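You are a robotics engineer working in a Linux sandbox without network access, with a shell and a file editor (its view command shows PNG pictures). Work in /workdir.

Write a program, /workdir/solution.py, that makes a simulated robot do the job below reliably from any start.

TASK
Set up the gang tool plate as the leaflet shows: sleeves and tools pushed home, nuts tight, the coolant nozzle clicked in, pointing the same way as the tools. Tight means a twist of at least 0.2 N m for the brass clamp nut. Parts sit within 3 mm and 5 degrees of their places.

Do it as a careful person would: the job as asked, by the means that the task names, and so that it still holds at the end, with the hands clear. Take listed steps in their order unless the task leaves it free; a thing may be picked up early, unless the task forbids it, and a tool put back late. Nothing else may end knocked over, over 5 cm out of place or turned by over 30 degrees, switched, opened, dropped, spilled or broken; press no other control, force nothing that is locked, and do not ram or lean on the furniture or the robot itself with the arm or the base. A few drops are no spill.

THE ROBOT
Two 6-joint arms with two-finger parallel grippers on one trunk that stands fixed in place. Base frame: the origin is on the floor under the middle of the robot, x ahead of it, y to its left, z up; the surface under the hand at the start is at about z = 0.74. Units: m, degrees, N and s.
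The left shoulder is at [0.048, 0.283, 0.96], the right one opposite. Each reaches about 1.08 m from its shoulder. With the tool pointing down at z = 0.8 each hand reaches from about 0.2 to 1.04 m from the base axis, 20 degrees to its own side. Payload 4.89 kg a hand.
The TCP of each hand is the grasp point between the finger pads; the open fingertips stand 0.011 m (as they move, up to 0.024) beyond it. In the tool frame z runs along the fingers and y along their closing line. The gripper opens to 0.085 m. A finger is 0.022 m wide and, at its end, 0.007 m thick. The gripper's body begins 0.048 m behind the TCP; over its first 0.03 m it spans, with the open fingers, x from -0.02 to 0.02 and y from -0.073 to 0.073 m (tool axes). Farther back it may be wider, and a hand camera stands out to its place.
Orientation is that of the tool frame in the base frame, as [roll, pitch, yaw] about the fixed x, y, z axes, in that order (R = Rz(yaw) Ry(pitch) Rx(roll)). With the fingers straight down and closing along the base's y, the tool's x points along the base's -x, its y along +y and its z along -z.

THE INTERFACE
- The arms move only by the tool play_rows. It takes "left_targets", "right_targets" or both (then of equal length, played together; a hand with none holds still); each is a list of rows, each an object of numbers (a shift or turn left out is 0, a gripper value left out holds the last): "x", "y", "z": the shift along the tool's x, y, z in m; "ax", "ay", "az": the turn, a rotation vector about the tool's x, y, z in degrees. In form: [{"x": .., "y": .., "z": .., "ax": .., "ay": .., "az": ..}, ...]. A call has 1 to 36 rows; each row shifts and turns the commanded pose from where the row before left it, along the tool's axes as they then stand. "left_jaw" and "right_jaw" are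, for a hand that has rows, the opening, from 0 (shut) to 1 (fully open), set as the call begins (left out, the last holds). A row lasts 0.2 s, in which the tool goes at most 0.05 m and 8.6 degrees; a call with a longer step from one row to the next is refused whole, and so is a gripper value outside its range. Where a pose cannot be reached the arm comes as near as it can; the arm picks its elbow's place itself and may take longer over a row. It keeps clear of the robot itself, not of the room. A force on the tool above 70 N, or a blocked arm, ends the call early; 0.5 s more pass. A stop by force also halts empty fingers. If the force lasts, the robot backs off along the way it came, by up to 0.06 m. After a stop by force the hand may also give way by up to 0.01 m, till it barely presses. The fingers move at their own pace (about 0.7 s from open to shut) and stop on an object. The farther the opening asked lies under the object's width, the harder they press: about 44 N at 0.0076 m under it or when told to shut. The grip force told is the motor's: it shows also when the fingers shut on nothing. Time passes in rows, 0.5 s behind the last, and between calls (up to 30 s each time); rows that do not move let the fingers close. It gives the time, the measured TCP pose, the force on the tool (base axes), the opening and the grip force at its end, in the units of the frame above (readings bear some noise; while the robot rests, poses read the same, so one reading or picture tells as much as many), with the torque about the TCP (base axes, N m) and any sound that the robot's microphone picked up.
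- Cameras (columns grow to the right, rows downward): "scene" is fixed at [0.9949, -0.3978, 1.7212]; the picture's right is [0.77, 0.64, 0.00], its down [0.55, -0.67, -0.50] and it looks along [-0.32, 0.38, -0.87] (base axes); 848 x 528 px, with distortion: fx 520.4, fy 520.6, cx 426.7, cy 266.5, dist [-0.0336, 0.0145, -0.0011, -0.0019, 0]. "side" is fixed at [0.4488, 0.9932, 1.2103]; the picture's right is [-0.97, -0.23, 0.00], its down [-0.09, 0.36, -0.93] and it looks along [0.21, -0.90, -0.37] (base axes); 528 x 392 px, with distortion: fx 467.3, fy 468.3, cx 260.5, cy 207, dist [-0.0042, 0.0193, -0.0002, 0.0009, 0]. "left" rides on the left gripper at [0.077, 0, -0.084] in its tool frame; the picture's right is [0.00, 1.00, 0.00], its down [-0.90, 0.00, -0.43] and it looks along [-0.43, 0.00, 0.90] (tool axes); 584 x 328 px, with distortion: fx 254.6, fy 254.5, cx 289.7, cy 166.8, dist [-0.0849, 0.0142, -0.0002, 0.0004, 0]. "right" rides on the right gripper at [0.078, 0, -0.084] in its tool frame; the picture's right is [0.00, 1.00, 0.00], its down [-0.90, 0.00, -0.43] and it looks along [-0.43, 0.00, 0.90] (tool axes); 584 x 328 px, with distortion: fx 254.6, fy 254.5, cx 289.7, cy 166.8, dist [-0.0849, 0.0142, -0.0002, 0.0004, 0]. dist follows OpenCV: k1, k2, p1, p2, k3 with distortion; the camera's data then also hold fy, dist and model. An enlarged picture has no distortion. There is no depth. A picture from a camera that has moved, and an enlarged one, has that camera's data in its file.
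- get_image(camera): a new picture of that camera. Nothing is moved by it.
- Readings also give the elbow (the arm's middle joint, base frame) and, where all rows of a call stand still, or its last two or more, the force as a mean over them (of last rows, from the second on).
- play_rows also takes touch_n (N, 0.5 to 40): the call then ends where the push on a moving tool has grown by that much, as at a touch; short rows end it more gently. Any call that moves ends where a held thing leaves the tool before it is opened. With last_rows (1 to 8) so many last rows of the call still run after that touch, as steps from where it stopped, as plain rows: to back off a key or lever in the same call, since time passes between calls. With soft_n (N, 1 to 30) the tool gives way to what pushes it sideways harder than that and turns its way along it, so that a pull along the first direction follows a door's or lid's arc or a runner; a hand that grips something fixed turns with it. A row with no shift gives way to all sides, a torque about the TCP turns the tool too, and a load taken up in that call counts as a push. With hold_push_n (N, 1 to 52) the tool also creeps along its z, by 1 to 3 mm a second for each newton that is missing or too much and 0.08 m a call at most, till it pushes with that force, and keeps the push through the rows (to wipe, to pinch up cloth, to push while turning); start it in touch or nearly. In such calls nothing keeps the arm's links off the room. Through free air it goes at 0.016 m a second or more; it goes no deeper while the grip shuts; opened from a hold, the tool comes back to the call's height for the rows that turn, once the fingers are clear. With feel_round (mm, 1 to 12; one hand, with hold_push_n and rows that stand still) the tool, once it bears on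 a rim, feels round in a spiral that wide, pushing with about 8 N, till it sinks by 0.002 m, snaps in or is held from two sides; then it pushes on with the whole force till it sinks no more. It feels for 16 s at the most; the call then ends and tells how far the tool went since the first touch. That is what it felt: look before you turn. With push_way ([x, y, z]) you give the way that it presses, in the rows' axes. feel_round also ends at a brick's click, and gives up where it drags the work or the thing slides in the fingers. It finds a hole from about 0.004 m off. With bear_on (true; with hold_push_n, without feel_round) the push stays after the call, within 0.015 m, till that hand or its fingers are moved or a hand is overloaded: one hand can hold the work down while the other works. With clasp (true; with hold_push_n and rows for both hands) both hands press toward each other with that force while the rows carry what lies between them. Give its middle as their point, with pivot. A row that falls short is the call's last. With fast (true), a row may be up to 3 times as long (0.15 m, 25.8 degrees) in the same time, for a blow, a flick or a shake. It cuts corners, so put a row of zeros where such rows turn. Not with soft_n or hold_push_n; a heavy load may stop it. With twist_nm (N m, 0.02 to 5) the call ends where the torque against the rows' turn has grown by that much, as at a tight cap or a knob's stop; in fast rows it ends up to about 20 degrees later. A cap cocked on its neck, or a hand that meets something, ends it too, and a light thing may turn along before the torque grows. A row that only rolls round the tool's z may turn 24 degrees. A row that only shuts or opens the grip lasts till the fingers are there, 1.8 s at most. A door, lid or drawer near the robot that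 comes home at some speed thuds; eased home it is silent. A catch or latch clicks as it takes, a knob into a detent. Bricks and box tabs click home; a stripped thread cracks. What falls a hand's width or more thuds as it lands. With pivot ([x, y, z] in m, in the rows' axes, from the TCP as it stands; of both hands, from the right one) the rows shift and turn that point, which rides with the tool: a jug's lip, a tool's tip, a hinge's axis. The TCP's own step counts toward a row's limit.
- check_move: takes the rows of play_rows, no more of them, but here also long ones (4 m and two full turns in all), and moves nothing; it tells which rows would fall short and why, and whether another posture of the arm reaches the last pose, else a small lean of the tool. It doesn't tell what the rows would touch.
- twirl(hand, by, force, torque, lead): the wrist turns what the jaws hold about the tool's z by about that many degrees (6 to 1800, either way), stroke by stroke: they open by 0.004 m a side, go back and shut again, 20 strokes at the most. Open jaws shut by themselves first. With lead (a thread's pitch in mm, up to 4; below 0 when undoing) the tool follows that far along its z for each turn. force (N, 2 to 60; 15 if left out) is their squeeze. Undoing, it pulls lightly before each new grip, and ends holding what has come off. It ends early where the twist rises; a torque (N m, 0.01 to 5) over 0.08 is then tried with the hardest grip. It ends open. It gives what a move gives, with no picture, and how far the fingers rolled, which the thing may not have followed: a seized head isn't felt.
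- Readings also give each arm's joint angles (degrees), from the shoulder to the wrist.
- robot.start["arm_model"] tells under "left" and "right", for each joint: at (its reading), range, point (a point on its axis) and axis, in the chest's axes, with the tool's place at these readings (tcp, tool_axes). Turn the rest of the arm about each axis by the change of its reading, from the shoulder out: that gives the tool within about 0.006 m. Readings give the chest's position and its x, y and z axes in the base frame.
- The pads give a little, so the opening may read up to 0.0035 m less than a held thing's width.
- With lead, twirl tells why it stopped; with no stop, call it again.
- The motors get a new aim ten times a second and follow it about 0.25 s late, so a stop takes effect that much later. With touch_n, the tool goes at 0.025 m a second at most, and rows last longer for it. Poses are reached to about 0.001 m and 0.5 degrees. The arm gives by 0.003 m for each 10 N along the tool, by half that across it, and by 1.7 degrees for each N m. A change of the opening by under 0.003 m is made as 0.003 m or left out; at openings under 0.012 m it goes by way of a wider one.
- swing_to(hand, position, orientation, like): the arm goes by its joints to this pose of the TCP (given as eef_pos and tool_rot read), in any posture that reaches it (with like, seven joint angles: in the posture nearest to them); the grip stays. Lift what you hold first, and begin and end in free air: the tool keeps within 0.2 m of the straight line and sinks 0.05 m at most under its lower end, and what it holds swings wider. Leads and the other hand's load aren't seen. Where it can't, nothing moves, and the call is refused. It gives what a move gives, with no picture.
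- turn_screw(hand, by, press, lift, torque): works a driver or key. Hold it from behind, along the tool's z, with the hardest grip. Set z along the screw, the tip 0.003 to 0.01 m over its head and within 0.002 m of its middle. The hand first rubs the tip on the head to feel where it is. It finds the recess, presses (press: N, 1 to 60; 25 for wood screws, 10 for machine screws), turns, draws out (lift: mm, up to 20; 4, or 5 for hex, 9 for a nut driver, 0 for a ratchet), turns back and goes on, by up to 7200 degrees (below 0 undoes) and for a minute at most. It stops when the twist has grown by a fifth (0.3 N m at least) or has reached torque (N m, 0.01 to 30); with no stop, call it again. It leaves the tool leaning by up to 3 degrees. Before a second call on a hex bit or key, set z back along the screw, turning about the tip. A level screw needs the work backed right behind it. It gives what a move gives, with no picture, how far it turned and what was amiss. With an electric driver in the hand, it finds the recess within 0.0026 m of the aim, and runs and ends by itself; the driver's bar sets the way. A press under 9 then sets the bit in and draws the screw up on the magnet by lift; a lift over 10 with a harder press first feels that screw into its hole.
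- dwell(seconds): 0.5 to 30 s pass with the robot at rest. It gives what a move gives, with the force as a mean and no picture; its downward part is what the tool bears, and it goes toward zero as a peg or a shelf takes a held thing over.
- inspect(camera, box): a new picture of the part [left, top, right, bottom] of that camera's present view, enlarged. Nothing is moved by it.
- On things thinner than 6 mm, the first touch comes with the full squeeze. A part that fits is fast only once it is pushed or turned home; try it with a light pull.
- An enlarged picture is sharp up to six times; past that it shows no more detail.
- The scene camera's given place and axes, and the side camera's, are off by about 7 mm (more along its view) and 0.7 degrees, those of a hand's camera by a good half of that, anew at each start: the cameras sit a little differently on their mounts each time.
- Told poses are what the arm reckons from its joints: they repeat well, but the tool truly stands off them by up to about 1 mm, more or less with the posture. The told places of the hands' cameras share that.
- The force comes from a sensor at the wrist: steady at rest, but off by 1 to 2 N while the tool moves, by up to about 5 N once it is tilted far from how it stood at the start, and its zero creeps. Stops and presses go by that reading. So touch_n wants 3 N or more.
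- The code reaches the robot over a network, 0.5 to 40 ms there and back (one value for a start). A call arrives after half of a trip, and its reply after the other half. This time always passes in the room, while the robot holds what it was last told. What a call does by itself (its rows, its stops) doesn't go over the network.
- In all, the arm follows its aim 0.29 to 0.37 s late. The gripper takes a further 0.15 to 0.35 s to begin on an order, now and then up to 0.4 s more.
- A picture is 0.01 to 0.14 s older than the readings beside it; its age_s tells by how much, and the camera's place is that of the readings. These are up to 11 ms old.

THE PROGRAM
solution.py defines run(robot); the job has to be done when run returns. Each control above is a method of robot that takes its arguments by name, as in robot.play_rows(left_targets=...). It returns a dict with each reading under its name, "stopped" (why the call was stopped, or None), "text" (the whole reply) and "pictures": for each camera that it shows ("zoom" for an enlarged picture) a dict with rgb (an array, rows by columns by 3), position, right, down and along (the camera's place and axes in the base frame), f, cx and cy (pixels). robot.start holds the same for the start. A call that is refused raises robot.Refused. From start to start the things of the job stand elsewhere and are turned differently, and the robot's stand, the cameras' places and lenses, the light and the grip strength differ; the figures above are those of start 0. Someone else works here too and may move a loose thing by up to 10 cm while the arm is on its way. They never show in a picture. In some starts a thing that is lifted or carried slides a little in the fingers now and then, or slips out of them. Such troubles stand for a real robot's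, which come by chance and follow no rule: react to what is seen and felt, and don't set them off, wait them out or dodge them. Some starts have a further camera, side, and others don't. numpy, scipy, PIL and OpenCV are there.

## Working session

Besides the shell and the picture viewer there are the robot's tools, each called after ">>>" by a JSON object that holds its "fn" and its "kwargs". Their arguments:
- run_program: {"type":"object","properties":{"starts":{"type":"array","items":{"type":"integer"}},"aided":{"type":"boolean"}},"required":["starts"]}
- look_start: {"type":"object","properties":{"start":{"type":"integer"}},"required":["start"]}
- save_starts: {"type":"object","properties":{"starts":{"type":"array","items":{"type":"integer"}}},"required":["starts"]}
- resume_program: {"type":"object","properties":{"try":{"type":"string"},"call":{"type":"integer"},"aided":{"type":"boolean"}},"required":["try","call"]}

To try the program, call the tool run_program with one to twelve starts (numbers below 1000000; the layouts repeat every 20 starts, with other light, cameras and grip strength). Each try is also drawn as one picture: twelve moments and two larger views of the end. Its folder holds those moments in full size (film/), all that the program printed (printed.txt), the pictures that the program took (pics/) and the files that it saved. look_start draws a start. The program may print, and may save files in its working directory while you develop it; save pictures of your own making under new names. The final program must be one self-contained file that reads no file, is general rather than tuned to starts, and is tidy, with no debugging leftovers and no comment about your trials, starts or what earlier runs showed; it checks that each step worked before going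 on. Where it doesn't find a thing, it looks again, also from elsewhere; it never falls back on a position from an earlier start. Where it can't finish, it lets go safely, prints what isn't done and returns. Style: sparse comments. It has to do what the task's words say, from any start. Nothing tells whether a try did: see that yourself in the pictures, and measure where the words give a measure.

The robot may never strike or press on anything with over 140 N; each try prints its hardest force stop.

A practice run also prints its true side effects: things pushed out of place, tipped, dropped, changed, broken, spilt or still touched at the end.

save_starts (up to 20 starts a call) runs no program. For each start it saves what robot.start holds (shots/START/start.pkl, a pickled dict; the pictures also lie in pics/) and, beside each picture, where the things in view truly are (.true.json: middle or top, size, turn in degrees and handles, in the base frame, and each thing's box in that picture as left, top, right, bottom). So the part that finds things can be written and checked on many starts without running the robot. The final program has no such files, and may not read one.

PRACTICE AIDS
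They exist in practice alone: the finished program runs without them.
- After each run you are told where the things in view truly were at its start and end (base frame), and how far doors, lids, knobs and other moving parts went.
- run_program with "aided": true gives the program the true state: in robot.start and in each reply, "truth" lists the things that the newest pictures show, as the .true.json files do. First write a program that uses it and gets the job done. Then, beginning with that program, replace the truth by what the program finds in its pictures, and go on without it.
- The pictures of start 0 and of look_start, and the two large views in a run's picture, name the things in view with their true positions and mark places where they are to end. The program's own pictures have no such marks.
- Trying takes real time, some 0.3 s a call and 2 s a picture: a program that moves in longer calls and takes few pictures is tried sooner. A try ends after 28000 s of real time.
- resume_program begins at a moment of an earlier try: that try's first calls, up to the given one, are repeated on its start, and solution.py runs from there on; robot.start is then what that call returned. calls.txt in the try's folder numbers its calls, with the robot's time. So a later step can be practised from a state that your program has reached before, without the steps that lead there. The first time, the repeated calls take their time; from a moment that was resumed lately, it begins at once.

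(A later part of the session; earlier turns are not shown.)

```bash
cd /workdir && wc -l src/*.py && cat mk.sh && cat src/g_eyes.py
```

```text
   377 src/a_geom.py
   267 src/b_vision.py
   160 src/c_arm.py
   223 src/d_colour.py
   276 src/e_bench.py
   416 src/f_plan.py
   228 src/g_eyes.py
   591 src/h_job.py
  2538 total
#!/bin/bash
cd /workdir; cat src/[a-y]_*.py dev/hook.py > solution.py
[ -n "$1" ] && echo "RESUME='/workdir/runs/$1'" >> solution.py
python -m pyflakes solution.py 2>/dev/null | grep -v redefinition; python -c "import ast;ast.parse(open('solution.py').read())"; wc -l solution.py


# ---------------------------------------------------------------- looking

class Moved(Trouble):
    """Something is not where it was, so the step has to be planned anew."""


LOOKOUTS = (
    ((0.5, 0.5, 1.1, 20), (0.7, 0.5, 1.1, 12), (0.82, 0.42, 1.08, -5), (0.8, 0.12, 1.08, -8),
     (0.68, 0.12, 1.1, 10), (0.5, 0.12, 1.1, 20)),
    ((0.45, 0.32, 1.06, 15), (0.6, 0.62, 1.06, 5), (0.8, 0.58, 1.06, 0), (0.76, 0.28, 1.06, -15),
     (0.72, 0.0, 1.06, 0), (0.62, 0.3, 1.06, 15), (0.56, -0.02, 1.06, 10)),
)


class Eyes:
    """Moves the hands about above the bench and keeps track of what their cameras show."""

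    def __init__(self, robot):
        self.rig, self.bench = Rig(robot), Bench()
        self.planner = Planner(self.bench, self.rig.arms)
        self.duds = []

    def hand(self, arm, jaw=None):
        if arm.hold is None:
            return empty_hand(round(max(arm.width, jaw or 0), 3))
        return Hand(arm.hold.width, SHAPES[arm.kind], arm.hold.G)

    def travel(self, arm, goal, jaw=None):
        for other in self.rig.arms:
            if other is not arm:
                self.park(other)
        self.fly(arm, goal, jaw)

    def fly(self, arm, goal, jaw=None):
        stations = self.planner.way(arm, goal, self.hand(arm, jaw))
        if jaw is not None and stations[0][2, 3] > arm.aim[2, 3] + 0.005:
            arm.move(stations[0])
        stopped = arm.move(*stations, speed=0.04 if arm.hold is None else 0.025, jaw=jaw)
        if arm.hold is not None and not arm.holding:
            raise Trouble(f"the {arm.kind} has slipped out of the fingers")
        if not stopped and arm.astray(goal):
            arm.resync()
            stopped = arm.move(goal, speed=0.01, touch_n=10)
        if stopped or arm.astray(goal):
            arm.resync()
            raise Trouble(f"the {arm.name} hand didn't get there: {stopped}")
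        arm.tare = arm.force

    def park(self, arm):
        place = pose((0.42, 0.56 * arm.side, 1.08), down(180))
        if apart(arm.aim, place) > 0.01:
            self.fly(arm, place)

    def calibrate(self, arm):
        for x, y in ((0.55, 0.3), (0.6, 0.1), (0.65, 0.45)):
            self.travel(arm, pose((x, y * arm.side, 1.1), down(180, -10)))
            views = []
            for width in (0.02, 0.05, OPEN):
                arm.grip(width)
                views.append(arm.view(apply(arm.pose, pad_shape(width).edges[:, :3])))
            correction = calibrate(views)
            LOG("calibrate", arm.name, correction)
            if correction is not None:
                arm.correction = correction
                return

    def missing(self):
        have = collections.Counter([part.kind for part in self.bench.loose] + [kind for kind, _ in self.bench.mounted])
        return collections.Counter(kind for kind, _ in STEPS) - have

    def survey(self):
        views, self.duds = [], []
        for lookouts in LOOKOUTS:
            for arm in self.rig.arms:
                for x, y, z, lean in lookouts:
                    self.travel(arm, pose((x, y * arm.side, z), down(180, lean)), OPEN)
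                    views.append(self.scan(arm))
            self.bench.chart(views)
            LOG("survey", self, views)
            if self.bench.plate is not None and self.bench.easels and not self.missing():
                break

    def scan(self, arm):
        """Brings the list of loose parts up to date from one wide view."""
        bench, view = self.bench, arm.view()
        for part in list(bench.loose):
            shown = painted_share(view, part.kind, part.T, bench.screen(part.T[:3, 3], part), 0.9)
            if shown is not None and shown < 0.15 and filled_share(view, part.kind, part.T) < 0.6:
                LOG("gone", part.kind, part.T, view=view)
                bench.loose.remove(part)
        blind = view.own_hand.copy()
        blind[:2], blind[-2:], blind[:, :2], blind[:, -2:] = True, True, True, True
        ground = (view.bare > 0) | (bench.plate is not None and view.covered(PLATE, bench.plate))
        for colour in ("blue", "red", "green", "bronze", "gold", "dark"):
            kinds = [kind for kind, patch in PATCHES.items() if patch[0] == colour]
            sizes = min(PATCHES[kind][2] for kind in kinds), max(PATCHES[kind][3] for kind in kinds)
            tried = []
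            while len(tried) < 8 and any(self.missing()[kind] for kind in kinds):
                known = bench.known_pixels(view)
                taken = bench.known_pixels(view, holders=False) if bench.disturbed and colour != "dark" else known
                places = [at for at in blotches(view, view.masks[colour] & ~taken & ~view.own_hand, *sizes,
                                                ground | known, widened(blind, 2))
                          if all(np.linalg.norm(at - p) > 0.015 for p in tried)
                          and sum(np.linalg.norm(at - p) < 0.02 for p in self.duds) < 3]
                if not places:
                    break
                tried.append(places[0])
                if self.identify(arm, kinds, places[0]) is None:
                    self.duds.append(places[0])
        return view

    def identify(self, arm, kinds, at, known=None):
        """Takes a close look at a patch of colour and enters the part that it belongs to."""
        bench, radius = self.bench, 0.045 if kinds[-1] in ("holder", "sleeve", "nut") else 0.075
        view = arm.view(ring(at, radius))
        part, score = bench.read(view, kinds, at, known, lambda: self.glance(arm, view.eye, at, radius, known))
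        LOG("identify", kinds, at, part, score, view=view)
        if score < (0.54 if known is None and not (bench.disturbed and part.kind in TOOLS) else 0.45):
            return None
        bench.loose = [p for p in bench.loose if p is not known and np.linalg.norm(p.middle - part.middle) > 0.018
                       and not (p.kind == part.kind and p.kind not in ("holder", "sleeve", "nut"))] + [part]
        if part.cradled and not bench.disturbed:
            bench.cradles = [c for c in bench.cradles if np.linalg.norm(c.middle - part.middle) > 0.03] + [part]
        return part

    def glance(self, arm, eye, at, radius, known):
        """A close view of a place from some way aside, after which the hand comes back; None if there is no room."""
        back, hand, cloud, options = arm.aim, self.hand(arm), self.bench.cloud(), []
        around = np.array(ring(at, radius) + ring(at + 0.05 * unit(eye - at), radius))
        middle, things = (around + 2 * at) / 3, self.bench.screen(at, known)
        for way, reach, rise in itertools.product(range(0, 360, 30), (0.05, 0.1, 0.16), (0, 0.05)):
            T = shifted(lifted(back, hand), reach * level(way) + rise * Z)
            arm.lens.T = T @ arm.mount
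            hidden = Shape().add(finger_shape(arm.width), T).add(things, np.eye(4)).hides(arm.lens.eye, middle)
            shown = (arm.lens.inside(arm.lens.project(middle), 15) & ~hidden).mean()
            if shown > 0.4 and hand.room(arm, T, cloud) > 0.008:
                options.append((-shown ** 2 * min(28, angle(eye - at, arm.lens.eye - at)) + 20 * (reach + rise), T))
        if not options:
            return None
        self.fly(arm, cheapest(options)[1])
        view = arm.view(around)
        LOG("glance", angle(eye - at, view.eye - at), view=view)
        self.fly(arm, back)
        return view

    def look(self, arm, around=None):
        """A picture for which the held part, if there is one, has been measured anew."""
        if arm.hold is None:
            return arm.view(around)
        if not arm.holding:
            raise Trouble(f"the {arm.kind} has slipped out of the fingers")
        shape = SHAPES[arm.kind]
        if around is None:
            view = arm.view()
        else:
            view = arm.view(np.vstack([around, apply(arm.held, shape.hull())]))
            T, score = fit_held(view, arm.kind, arm.held, arm.pose)
            LOG("held", arm.kind, score, difference(inv(arm.pose) @ T, arm.hold.G), view=view, T=T)
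            if score < 0.35:
                raise Trouble(f"the {arm.kind} sits oddly in the fingers")
            arm.hold = arm.hold._replace(G=inv(arm.pose) @ T)
        view.carries(shape, arm.held)
        return view

    def watch_plate(self, view, play=0.005, turns=1):
        """Updates the plate's pose; tells whether it is still about where it was."""
        T, score = self.bench.fit_plate(view, self.bench.plate, play, turns)
        LOG("plate", score, difference(T, self.bench.plate), view=view, T=T)
        there = score > 0.42 - 0.004 * len(self.bench.mounted)
        if there:
            self.bench.plate = T
        return there

    def seek_plate(self, arm):
        x, y, _ = self.bench.plate[:3, 3]
        views, before = [], self.bench.plate
        for dx, dy in ((-0.1, 0.08), (-0.1, -0.08), (-0.2, 0)):
            T = pose((min(x + dx, 0.72), y + dy, 1.06), down(180))
            if arm.reaches(T):
                self.travel(arm, T)
                views.append(self.look(arm))
        if views:
            self.bench.find_plate(views)
        if not views or self.bench.plate is None:
            self.bench.plate = before
            raise Trouble("the plate is not to be seen")

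    def measure(self, view, step):
        """The pose on the plate of a part that has been put on; None if it isn't there."""
        (kind, _), bench = step, self.bench
        goal, (sign, length, _) = bench.seat(*step), ENTRIES[kind]
        screen = Shape().add(bench.assembly(step), bench.plate, edges=False)
        out = np.outer(np.arange(0, length, 0.5) * MM, -sign * goal[:3, 2])
        jet, swivels = apply(goal, [np.array(JET) * MM]), [np.eye(3)]
        slack = (0.3, 0.6, 3, 1.0, 0.6, 0.01) if kind in BORED else (0.2, 0.2, 3, 0.3, 0.3, 2 if kind == "holder" else 0.01)
        if kind == "nozzle" and view.inside(view.project(jet))[0] and not view.screen.hides(view.eye, jet)[0]:
            swivels = [turn(Z, a) for a in range(-36, 37, 6)] + [turn(level(a), 2) for a in range(0, 360, 45)]
            slack = (0.5, 0.5, 1.5, 2, 2, 5)
        starts = [slide(view, SHAPES[kind], goal @ pose(R=R), out, 0.001, screen)[0] for R in swivels]
        starts += [goal, max((shifted(goal, d) for d in out[::2]),
                             key=lambda T: painted_share(view, kind, T, screen, 0.08) or 0.0)]
        fits = [fit([view], SHAPES[kind], T, slack, goal[:3, :3], 0.0015, screen) for T in starts]
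        T, score, shown = max(((T, score, painted_share(view, kind, T, screen, 0.08)) for T, score in fits),
                              key=lambda found: found[1] + (found[2] or 0.0))
        LOG("measure", step, score, shown, inv(goal) @ T, view=view, T=T)
        score += 0.2 * (step in bench.mounted)
        there = score > (0.52 if kind == "holder" else 0.3) and score + (0.6 if shown is None else shown) > 1.05
        return inv(bench.plate) @ T if there else None


def fit_held(view, kind, T, tool):
    """The pose of a held part, which can only have slid along the pads and turned between them."""
    shape, frame = SHAPES[kind], tool[:3, :3]
    if kind != "holder" and abs(T[:3, 2] @ tool[:3, 1]) < 0.5:
        frame = np.stack([T[:3, 2], tool[:3, 1], np.cross(T[:3, 2], tool[:3, 1])], 1)
    roll = 3 if kind == "nozzle" else 0.05
    steady = fit([view], shape, T, (0.7, 0.2, 0.3, roll, 0.4, 0.3), frame, 0.0015)
    if steady[1] > 0.66:
        return steady
    pads, sight = tool @ pose((0, 0, fingertip(view.width) - 0.01)), unit(T[:3, 3] - view.eye)
    shifts = grid((tool[:3, 0], 0.01, 0.001), (tool[:3, 2], 0.012, 0.001))
    tried = [slide(view, shape, pads @ pose(R=turn(Y, a)) @ inv(pads) @ T, shifts, 0.001) for a in range(-36, 37, 4)]
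    slid = max((fit([view], shape, start, (2, 0.2, 2, roll, 3, 0.3), frame, 0.0015)
                for start in [steady[0]] + [T for T, _ in sorted(tried, key=lambda found: -found[1])[:3]]),
               key=lambda found: found[1] - 15 * abs(difference(found[0], T)[:3] @ sight))
    return slid if slid[1] > steady[1] + 0.15 else steady
```

```bash
cd /workdir && cat src/f_plan.py
```

```text
# ---------------------------------------------------------------- planning

STEPS = ([(kind, i) for kind in ("holder", "sleeve") for i in range(4)] + list(zip(LEAFLET_ORDER, range(4)))
         + [("nut", i) for i in range(4)] + [("nozzle", 0)])
CLEAR = 0.082           # carried this far over the table, a thing passes over all parts
STANDOFF = 0.075        # the hand looks at a part from this far back
DEEPER = 0.0058         # a cradle's posts keep the fingers this far from a full grip

# Where a part is gripped (mm): the place along its z, its width there, how far the fingertips reach past.
GRIPS = {"holder": (20, 40, 11.6), "nut": (10.5, 24.8, 5.5), "sleeve": (-13, 24, 7), "nozzle": (17, 20, 7),
         **{colour: (-13, 20, 7) for colour in TOOLS}}
SPARE_GRIPS = {
    "holder": ((20, 40),),
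    "nut": ((10.5, 24.8), (0, 24.8), (21, 24.8)),
    "sleeve": ((-6, 24), (-18, 24), (6, 24), (14, 15.8), (26, 15.8), (38, 15.8)),
    "nozzle": ((17, 20), (0, 20), (32, 20)),
    **dict.fromkeys(TOOLS, ((-7, 20), (-20, 20), (5, 20), (14, 9.9), (-28, 8), (32, 9.9), (-42, 15), (-50, 14), (-60, 8))),
}
END_GRIPS = {"sleeve": (11, 46), "nut": (8, 16), "holder": (20, 40)}
HOSE = (24, 0, 77.3)    # the nozzle is taken here where its body can't be got at
HOSE_WIDTH = 0.013
ROLL = (110, 196)       # rolled this far from its other side, the nozzle topples on to rest on its usual one
# How a part goes in: the way along its z, over what length (mm), and its point that enters first (mm).
ENTRIES = {"holder": (-1, 54.5, (*STUD_HOLE, 0)), "nut": (-1, 14.5, (0, 0, 0)), "sleeve": (1, 34, (0, 0, 34)),
           "nozzle": (-1, 9, (0, 0, -9)), **{colour: (1, 30, (0, 0, 30)) for colour in TOOLS}}
WORK_ZONE = [(-175, 240, -60, 70), (-150, 110, -150, 0)]

Hold = collections.namedtuple("Hold", "G width cost")               # G: the part's pose in the tool's frame
Pick = collections.namedtuple("Pick", "cost arm part hold T opening")


def backed(T, distance):
    return shifted(T, -distance * T[:3, 2])


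def lifted(T, hand):
    lowest = min(apply(T, hand.ends)[:, 2].min(), apply(T, hand.body)[:, 2].min() - 0.008)
    return shifted(T, Z * max(0.0, TABLE + CLEAR - lowest))


def run_up(kind, goal):
    """The shift from a seat to where the part is just clear of it."""
    sign, length, _ = ENTRIES[kind]
    return -sign * (length + 4) * MM * goal[:3, 2]


def strain(arm, T):
    """A cost that grows near the limits of the arm."""
    _, roll, spare, _ = posture(arm.side, T)
    return abs(roll) / 600 + max(0, abs(roll) - 150) / 25 + max(0, 1 - spare / 0.03)


def stances(arm, kind, T, G, tilts=(0,)):
    """The reachable poses of the tool, with their costs, for a part at T that may turn about its own axis."""
    if kind in ("holder", "nozzle", "plate"):
        spins = [0]
    else:
        spins = range(0, 360, 15) if abs(T[2, 2]) > 0.7 else [a + tilt for a in (0, 180) for tilt in tilts]
    poses = [T @ pose(R=turn(Z, a)) @ inv(G) for a in spins]
    return by_cost((strain(arm, P) + 3 * abs(P[2, 1]), P) for P in poses
                   if P[2, 2] < -0.5 and abs(P[2, 1]) < 0.2 + max(tilts) / 60 and arm.reaches(P))


def holds(part):
    """The grips on a resting part: the closing line level, the fingers leaning about it."""
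    along, width, depth = np.array(GRIPS[part.kind]) * MM
    R, leans, found = part.T[:3, :3], (0, 7, 15, 30, 45), []
    if part.kind == "holder":
        yaws = heading(R[:, abs(R[2]).argmin()]) + np.arange(0, 360, 90)
    elif abs(R[2, 2]) > 0.7:
        yaws, leans = [heading(R[:, 0])], (0, 20, 45)
    else:
        yaws = heading(R[:, 2]) + np.array([180, 0])
    if part.cradled:
        depth, leans = depth - DEEPER, (0, 5, 10)
    if part.kind == "nozzle":
        leans += (52, 58)
    grips = [(along * Z, width, yaw, 0.6 * (level(yaw) @ R[:, 2] > 0.5)) for yaw in yaws]
    if part.kind == "nozzle":
        grips += [(np.array(HOSE) * MM, HOSE_WIDTH, heading(R @ (1, 0, 0.1)) + a, 2) for a in (0, 180)]
    for (at, across, yaw, cost), lean in itertools.product(grips, {s * a for a in leans for s in (1, -1)}):
        tool = down(yaw, lean)
        if part.kind == "holder" and abs(tool[:, 1] @ R[:, 0]) > 0.7:
            across, cost = 0.046, cost + 1
        found.append(hold_at(part, at, tool, across, depth, cost + abs(lean) / (10 if part.cradled else 40)))
    return sorted(filter(None, found), key=lambda hold: hold.cost)


def hold_at(part, at, tool, width, depth, cost):
    """The hold with the fingertips this far past a place on the part, or as far as the floor lets them."""
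    T, hand = pose(apply(part.T, at) - tool[:, 2] * (fingertip(width) - depth), tool), empty_hand(width)
    T[2, 3] += max(0.0, part.floor + 0.0015 - apply(T, hand.ends)[:, 2].min())
    return Hold(inv(T) @ part.T, width, cost) if apply(T, hand.body)[:, 2].min() > part.floor + 0.01 else None


def makeshifts(part):
    """Any grips that will do to take a part out of an awkward place."""
    R, found = part.T[:3, :3], []
    side = R[:, 1] if part.kind != "nozzle" else np.cross(Z, R[:, 2])
    grips = [(side, *grip) for grip in SPARE_GRIPS[part.kind]] + [(R[:, 0], 20, 46)] * (part.kind == "holder")
    if part.kind in END_GRIPS:
        grips.append((R[:, 2], *END_GRIPS[part.kind]))
    for rank, (closing, along, width) in enumerate(grips):
        for sign, lean, depth in itertools.product((1, -1), (0, -15, 15, -30, 30, -45, 45), (7, 4, 1.5)):
            tool = down(heading(sign * closing) + 90, lean)
            hold = abs(unit(closing)[2]) < 0.6 and hold_at(
                part, along * MM * Z, swing(tool[:, 1], sign * closing) @ tool, width * MM, depth * MM,
                rank / 5 + abs(lean) / 40 + 3 / depth)
            if hold:
                gaps = finger_shape(hold.width).distance(apply(hold.G, FINE_CLOUDS[part.kind]))
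                found += [hold] * bool(gaps.min() > -0.001 and (gaps < 0.0006).sum() >= 8)
    return found


def plate_holds():
    found = []
    for x, tips, yaw, lean in itertools.product((-4, -25), (2, 11), (0, 180), (0, -12, 12)):
        tool = down(yaw, lean)
        T = pose(np.array([x, 0, tips + abs(lean) / 7]) * MM - tool[:, 2] * fingertip(0.07), tool)
        found.append(Hold(inv(T), 0.07, abs(x + 4) / 15 + tips / 10 + abs(lean) / 20))
    return found


def grasp(arm, part, hold, cloud, tilts=(0,)):
    """The best way for an arm to come to this hold on a resting part; None if there is no room."""
    extras, floor = (0.004,) if part.cradled else (0.015, 0.006), part.floor - TABLE + 0.0008
    for extra in extras:
        hand = empty_hand(round(hold.width + extra, 3))
        for cost, T in stances(arm, part.kind, part.T, hold.G, tilts):
            if all(hand.room(arm, backed(T, d), cloud, floor) > 0.0003 for d in (0, STANDOFF, 0.015, 0.04)):
                return Pick(hold.cost + cost + 0.5 * (extra < extras[0]), arm, part, hold, T, hold.width + extra)
    return None


def seating(arm, hold, kind, goal, cloud, off_plate, care):
    """The cost and the tool's pose of the best way to seat a held part, or None; care widens the margins."""
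    options = stances(arm, kind, goal, hold.G, (0, -10, 10, -20, 20))
    if kind == "nut":
        options = [(cost, T) for cost, T in options if T[2, 2] < -0.99 and abs(posture(arm.side, T)[1]) < 45][:3]
    for cost, T in options:
        loaded, released = Hand(hold.width, SHAPES[kind], hold.G), empty_hand(round(hold.width + 0.008, 3))
        before = shifted(T, run_up(kind, goal))
        checks = [(released, backed(T, d), cloud) for d in (STANDOFF, 0, 0.03)]
        checks += [(loaded, lifted(before, loaded), cloud), (loaded, before, cloud), (loaded, T, off_plate)]
        if kind == "nut":
            checks += [(empty_hand(0.038), T @ pose(R=turn(Z, a)), cloud) for a in (-120, -60, 60, 120)]
        if all(hand.room(arm, at, points) > (care - 1) * MM and posture(arm.side, at)[2] > 0.01 * care
               for hand, at, points in checks):
            return cost, T
    return None


def resting(kind, rest, at, yaw):
    middle = apply(rest, SHAPES[kind].hull().mean(0))
    return Part(kind, flat(at[0], at[1], yaw) @ shifted(rest, -middle * (1, 1, 0)))


def in_the_way(part, arm, hand, poses, gap=0.004):
    cloud = padded(apply(part.T, CLOUDS[part.kind]), gap)
    return not part.cradled and any(hand.room(arm, T, cloud, -1) < 0 for T in poses)


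def upset(part):
    """The angle between how a part lies and how it usually does."""
    return angle(part.T[2, :3], RESTS[part.kind][0][2, :3])


def rolled(T, degrees):
    """A lying nozzle's pose after it has rolled from its other side towards its usual one."""
    return shifted(T, np.cross(Z, T[:3, 2]) * 0.01 * np.radians(degrees)) @ pose(R=turn(Z, -degrees))


class Planner:
    def __init__(self, bench, arms):
        self.bench, self.arms = bench, arms
        self.whim, self.luck = 0, np.random.default_rng(0)          # after failures, other grips get their turn

    def surroundings(self, part, movable=True):
        return np.vstack([self.bench.cloud(part, movable, near=part.middle), padded(apply(part.T, CLOUDS[part.kind]), 0.0)])

    def shuffled(self, options):
        options = (hold._replace(cost=hold.cost + self.whim * self.luck.random()) for hold in options)
        return sorted(options, key=lambda hold: hold.cost)

    def picks(self, part, movable=True):
        cloud, options = self.surroundings(part, movable), [] if part.askew else self.shuffled(holds(part))
        return by_cost(filter(None, (grasp(arm, part, hold, cloud) for hold in options for arm in self.arms)))

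    def rescues(self, part):
        """The best makeshift picks, one for each arm and direction."""
        cloud, found = self.surroundings(part), {}
        for hold, arm in itertools.product(self.shuffled(makeshifts(part)), self.arms):
            key = (arm.name, *hold.G[:3, :3].round(1).ravel())
            tilts = (0,) if abs(hold.G[1, 2]) > 0.5 else (0, -12, 12, -25, 25)
            found[key] = found.get(key) or grasp(arm, part, hold, cloud, tilts)
        return by_cost(filter(None, found.values()))

    def seating(self, arm, hold, step, part=None, movable=True, care=1):
        goal = self.bench.seat(*step)
        if not stances(arm, step[0], goal, hold.G, (0, -20, 20)):
            return None
        return seating(arm, hold, step[0], goal, *(self.bench.cloud(part, movable, plate, goal[:3, 3])
                                                   for plate in (True, False)), care)

    def direct(self, step, part, movable=True):
        """The picks from which a part can go straight to its seat, each with its whole cost."""
        found = [(pick, self.seating(pick.arm, pick.hold, step, part, movable)) for pick in self.picks(part, movable)]
        return by_cost(pick._replace(cost=pick.cost + seated[0]) for pick, seated in found if seated)

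    def clearings(self, step, part):
        """The loose parts that alone keep a part from its seat, each with a test for the place that it is taken to."""
        pick = cheapest(self.direct(step, part, movable=False))
        if pick is None:
            return []
        seated = self.seating(pick.arm, pick.hold, step, part, False)[1]
        before = shifted(seated, run_up(step[0], self.bench.seat(*step)))
        hand = Hand(pick.opening, part.shape, pick.hold.G)
        poses = [backed(T, d) for T in (pick.T, seated, before) for d in (0, 0.03)]
        return [(other, lambda laid, _: None if in_the_way(laid, pick.arm, hand, poses, 0.015) else 0)
                for other in self.bench.loose if other is not part and in_the_way(other, pick.arm, hand, poses)]

    def way_out(self, arm, hand, part):
        """The pose, aside if something overhangs the part that has been gripped, from which it can be lifted."""
        cloud = self.bench.cloud(part, near=part.middle)
        above = cloud[cloud[:, 2] > apply(part.T, part.shape.hull())[:, 2].max()]

        def merit(d):
            rising = min(hand.room(arm, shifted(arm.aim, d + h * Z), above) for h in np.arange(0, CLEAR, 0.008))
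            sliding = min(hand.room(arm, shifted(arm.aim, k * d), cloud) for k in (0.3, 0.6, 1))
            return min(rising, 0.004) + min(sliding, 0) - 0.03 * np.linalg.norm(d)

        if part.cradled or merit(np.zeros(3)) > 0.003:
            return arm.aim
        return shifted(arm.aim, max((d for r in (0, 0.008, 0.02, 0.035) for d in ring(np.zeros(3), r)), key=merit))

    def spots(self, part, keep_out=()):
        """Places on the table where a part may be laid aside, the best first; keep_out are poses of the plate."""
        bench, chosen = self.bench, []
        clearance = cv2.distanceTransform(bench.free.astype(np.uint8), cv2.DIST_L2, 5)[::5, ::5] * CELL
        P, clearance = CELLS[::5, ::5][clearance > 0.05], clearance[clearance > 0.05]
        for other in bench.loose:
            if other is not part:
                distances = np.linalg.norm(P[:, None, :2] - apply(other.T, other.shape.hull())[:, :2], axis=-1)
                clearance = np.minimum(clearance, distances.min(1))
        cost = (np.linalg.norm(P - part.middle, axis=1) + 10 * np.maximum(0, 0.075 - clearance)
                + 2 * np.maximum(0, abs(P[:, 0] - 0.64) - 0.14) + 2 * np.maximum(0, abs(P[:, 1]) - 0.5))
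        zone = [(x0 - 40, x1 + 40, y0 - 40, y1 + 40) for x0, x1, y0, y1 in WORK_ZONE]
        for at in P[np.argsort(cost)]:
            if all(np.linalg.norm(at - p) > 0.07 for p in chosen) and not any(
                    within(T, [at], zone) for T in [bench.plate, *keep_out]):
                chosen.append(at)
                yield at

    def layings(self, part, grips, keep_out=()):
        """For spot after spot, the ways to lay a part down there with one of the (cost, arm, hold) grips."""
        grips = [(cost + drop / MM, arm, hold._replace(G=shifted(hold.G, drop * Z)), *more)
                 for drop in (0, 0.003, 0.006) for cost, arm, hold, *more in grips]
        for at in itertools.islice(self.spots(part, keep_out), 30 * bool(grips)):
            cloud, found = self.bench.cloud(part, near=at, on_board=False), []
            for rest in RESTS[part.kind]:
                for yaw in [0] if part.kind != "holder" and abs(rest[2, 2]) > 0.7 else range(0, 360, 30):
                    laid = resting(part.kind, rest, at, yaw)
                    if part.shape.distance(apply(inv(laid.T), cloud[:, :3])).min(initial=1) < 0.012:
                        continue
                    laying, grip = first_grasp(laid, grips, cloud)
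                    if laying:
                        twist = angle(laid.T[:2, :3].ravel(), part.T[:2, :3].ravel())
                        found.append((laying.cost + twist / 300 + 9 * (rest is not RESTS[part.kind][0]), grip, laying))
            yield by_cost(found), cloud

    def laying(self, arm):
        """The handiest way to lay down what a hand holds; None if there is none."""
        layings = self.layings(Part(arm.kind, arm.held), [(0, arm, arm.hold)])
        return next((options[0][2] for options, _ in layings if options), None)

    def detour(self, part, test=lambda laid, cloud: 0, keep_out=()):
        """A pick and a laying that take a part elsewhere; test gives what a place costs, None if it won't do."""
        found = self.transfer(part, self.picks(part), test, keep_out)
        if not part.cradled and (found is None or self.whim * self.luck.random() > 1.5):
            found = self.transfer(part, self.rescues(part), lambda laid, _: 0 if upset(laid) < upset(part) + 20 else None,
                                  keep_out) or found
        if found is None:
            raise Trouble(f"the {part.kind} can't be moved to a better place")
        return found

    def transfer(self, part, picks, test, keep_out):
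        tumble = None
        for options, cloud in self.layings(part, [(pick.cost, pick.arm, pick.hold, pick) for pick in picks], keep_out):
            good = []
            for cost, grip, laying in options:
                extra = test(laying.part, cloud)
                if extra is not None:
                    good.append((cost + extra, grip[3], laying))
                elif tumble is None and upset(laying.part) < upset(part) - 30:
                    tumble = grip[3], laying
            if good:
                return cheapest(good)[1:]
            if tumble and upset(tumble[1].part) > 25:
                break
        return tumble

    def handiness(self, step, part):
        """A test for places from which a part can go straight to its seat."""
        grips = self.seatable(step, part)
        return lambda laid, cloud: cost_of(upset(laid) < 20 and first_grasp(laid, grips, cloud)[0])

    def rolling(self, part, cloud):
        """The pick by which a nozzle on its other side can be rolled over where it lies, if there is room."""
        if upset(part) < 90 or NOZZLE.distance(apply(inv(rolled(part.T, ROLL[1])), cloud[:, :3])).min(initial=1) < 0.012:
            return None
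        stages = [Part("nozzle", rolled(part.T, a)) for a in np.linspace(ROLL[0], 0, 4)]
        return next((grasp(arm, part, hold, cloud) for hold in holds(part) for arm in self.arms
                     if hold.width == HOSE_WIDTH and all(grasp(arm, stage, hold, cloud) for stage in stages)), None)

    def seatable(self, step, part=None):
        """The grips on a part in its usual rest with which it can be seated."""
        sample = resting(step[0], RESTS[step[0]][0], (0, 0), 0)
        found = [(self.seating(arm, hold, step, part, False), arm, hold) for hold in holds(sample) for arm in self.arms]
        return by_cost((seated[0] + hold.cost, arm, hold) for seated, arm, hold in found if seated)

    def way(self, arm, goal, hand):
        """Stations of a path to the goal that passes over everything."""
        cloud = self.bench.cloud()
        cloud = cloud[cloud[:, 2] > TABLE + 0.05]
        first, last = lifted(arm.aim, hand), lifted(goal, hand)
        for rise, pull in itertools.product((0, 0.03, 0.07, 0.14, 0.24), (0, 0.06, 0.15)):
            vias = [shifted(T, Z * min(rise, max(0, 1.14 - T[2, 3])) - pull * X) for T in (first, last)]
            stations = [first] + vias * (rise + pull > 0) + [last]
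            poses = [T for A, B in zip(stations, stations[1:]) for T in arm.route(A, B, 0.02)]
            poses = list(itertools.dropwhile(lambda T: not arm.reaches(T), poses[:5])) + poses[5:]
            if all(hand.room(arm, T, cloud, CLEAR - 0.006) > 0.002 for T in poses[:-1]):
                return stations + [goal]
        raise Trouble(f"no clear way for the {arm.name} hand")

    def viewpoint(self, step):
        """An arm, and a pose from which its camera shows how deep the parts at this step's station sit."""
        at, hand = self.bench.seat(*step)[:3, 3] * (1, 1, 0) + (TABLE + 0.035) * Z, empty_hand(OPEN)
        cloud, front, options = self.bench.cloud(near=at), heading(-self.bench.plate[:3, 1]), []
        for arm, yaw, lean in itertools.product(self.arms, range(-60, 61, 20), (0, -15, 15)):
            T = pose(at, down(front + yaw, lean)) @ pose((-0.02, 0, -0.115))
            if hand.room(arm, T, cloud, CLEAR) > 0.004:
                options.append((strain(arm, T) + (abs(yaw) + abs(lean)) / 60 + apart(arm.aim, T), arm, T))
        if not options:
            raise Trouble("there is no room to look at the plate")
        return cheapest(options)[1:]

    def workable(self, plate, steps, limit, care, loose_arms):
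        """Whether these steps can be done with the plate there, at costs under the limit."""
        cloud = self.bench.cloud(movable=False, plate=False, near=plate[:3, 3], radius=0.36)
        for kind, station in steps:
            cradled = kind in BORED
            sample = Part(kind, flat(0, 0, 0) @ (CRADLE if cradled else RESTS[kind][0]), cradled=cradled)
            arms = self.arms[1:] if cradled else self.arms if kind == "nozzle" else loose_arms
            grips = [hold for hold in holds(sample) if hold.G[0, 2] < 0 or not cradled]
            spare = limit + (1.4 if kind == "nozzle" else 0)
            found = ((seating(arm, hold, kind, plate @ seat(kind, station), cloud, cloud, care), hold)
                     for hold in grips if hold.cost < spare for arm in arms)
            if not any(seated and seated[0] + hold.cost < spare for seated, hold in found):
                return False
        return True

    def plate_move(self, steps):
        """A pick of the plate, the poses that it passes to a better place, and the parts that are in the way."""
        bench, plate = self.bench, Part("plate", self.bench.plate)
        own = bench.cloud(movable=False, near=plate.T[:3, 3])
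        picks = by_cost(filter(None, (grasp(arm, plate, hold, own) for hold in plate_holds() for arm in self.arms)))
        cloud, hull = bench.cloud(movable=False, plate=False), PLATE.hull()[:8]
        cloud = cloud[cloud[:, 2] < TABLE + 0.3]
        clearance = cv2.distanceTransform(bench.free.astype(np.uint8), cv2.DIST_L2, 5) * CELL
        things = [apply(part.T, part.shape.hull()) for part in bench.loose if not part.cradled]
        goals = []
        for x, y, yaw in itertools.product(np.arange(0.56, 0.83, 0.025), np.arange(-0.15, 0.21, 0.025), range(-180, 180, 15)):
            T = flat(x, y, heading(plate.T[:3, 0]) + yaw)
            i, j = np.round((apply(T, hull)[:, :2] - CELLS[0, 0, :2]) / CELL).astype(int).T
            if clearance[i, j].min() > 0.03:
                crowd = sum(within(T, P, [(-170, 170, -50, 50)]) for P in things)
                goals.append((10 * apart(T, plate.T) + abs(yaw) / 60 + crowd, T))
        plans = []
        for cost, goal in by_cost(goals):
            if plans and cost > cheapest(plans)[0] or len(plans) > 8:
                break
            if picks and self.workable(goal, steps, 0.7, 3, self.arms[:1]):
                plans += itertools.islice(self.carries(picks, goal, cloud), 1)
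        if not plans:
            raise Trouble("the plate can't be moved to a better place")
        return cheapest(plans)[1:]

    def carries(self, picks, goal, cloud):
        """Low paths of the gripped plate to the goal, which only loose parts are in the way of."""
        start, shape = self.bench.plate, self.bench.assembly()
        for pick in picks[:8]:
            arm, G = pick.arm, pick.hold.G
            hand, wide, found = Hand(pick.opening, shape, G), Hand(pick.opening + 0.01, shape, G), []
            slid = pose(goal[:3, 3], start[:3, :3])
            for vias in ([], [slid], *([shifted(start, 0.04 * level(a))] for a in range(0, 360, 90))):
                stations = [T @ inv(G) for T in (start, *vias, goal)]
                poses = [T for A, B in zip(stations, stations[1:]) for T in arm.route(A, B, 0.012, 4)]
                least = min(0.008, hand.room(arm, pick.T, cloud, -1) - 0.001)
                if all(hand.room(arm, T, cloud, -1) > least for T in poses + [backed(poses[-1], STANDOFF)]):
                    blockers = [part for part in self.bench.loose if in_the_way(part, arm, wide, [pick.T] + poses)]
                    sweep = sum(angle(A[:3, 1], B[:3, 1]) for A, B in zip(poses, poses[1:]))
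                    found.append((10 * apart(start, goal) + sweep / 60 + len(blockers) + 0.2 * len(vias) + pick.cost,
                                  pick, [T @ G for T in poses], blockers))
            if found:
                yield cheapest(found)


def first_grasp(part, grips, cloud):
    """The first of the (cost, arm, hold) grips that can be taken on a part, with that cost added."""
    for grip in grips:
        found = grasp(grip[1], part, grip[2], cloud)
        if found:
            return found._replace(cost=found.cost + grip[0]), grip
    return None, None
```

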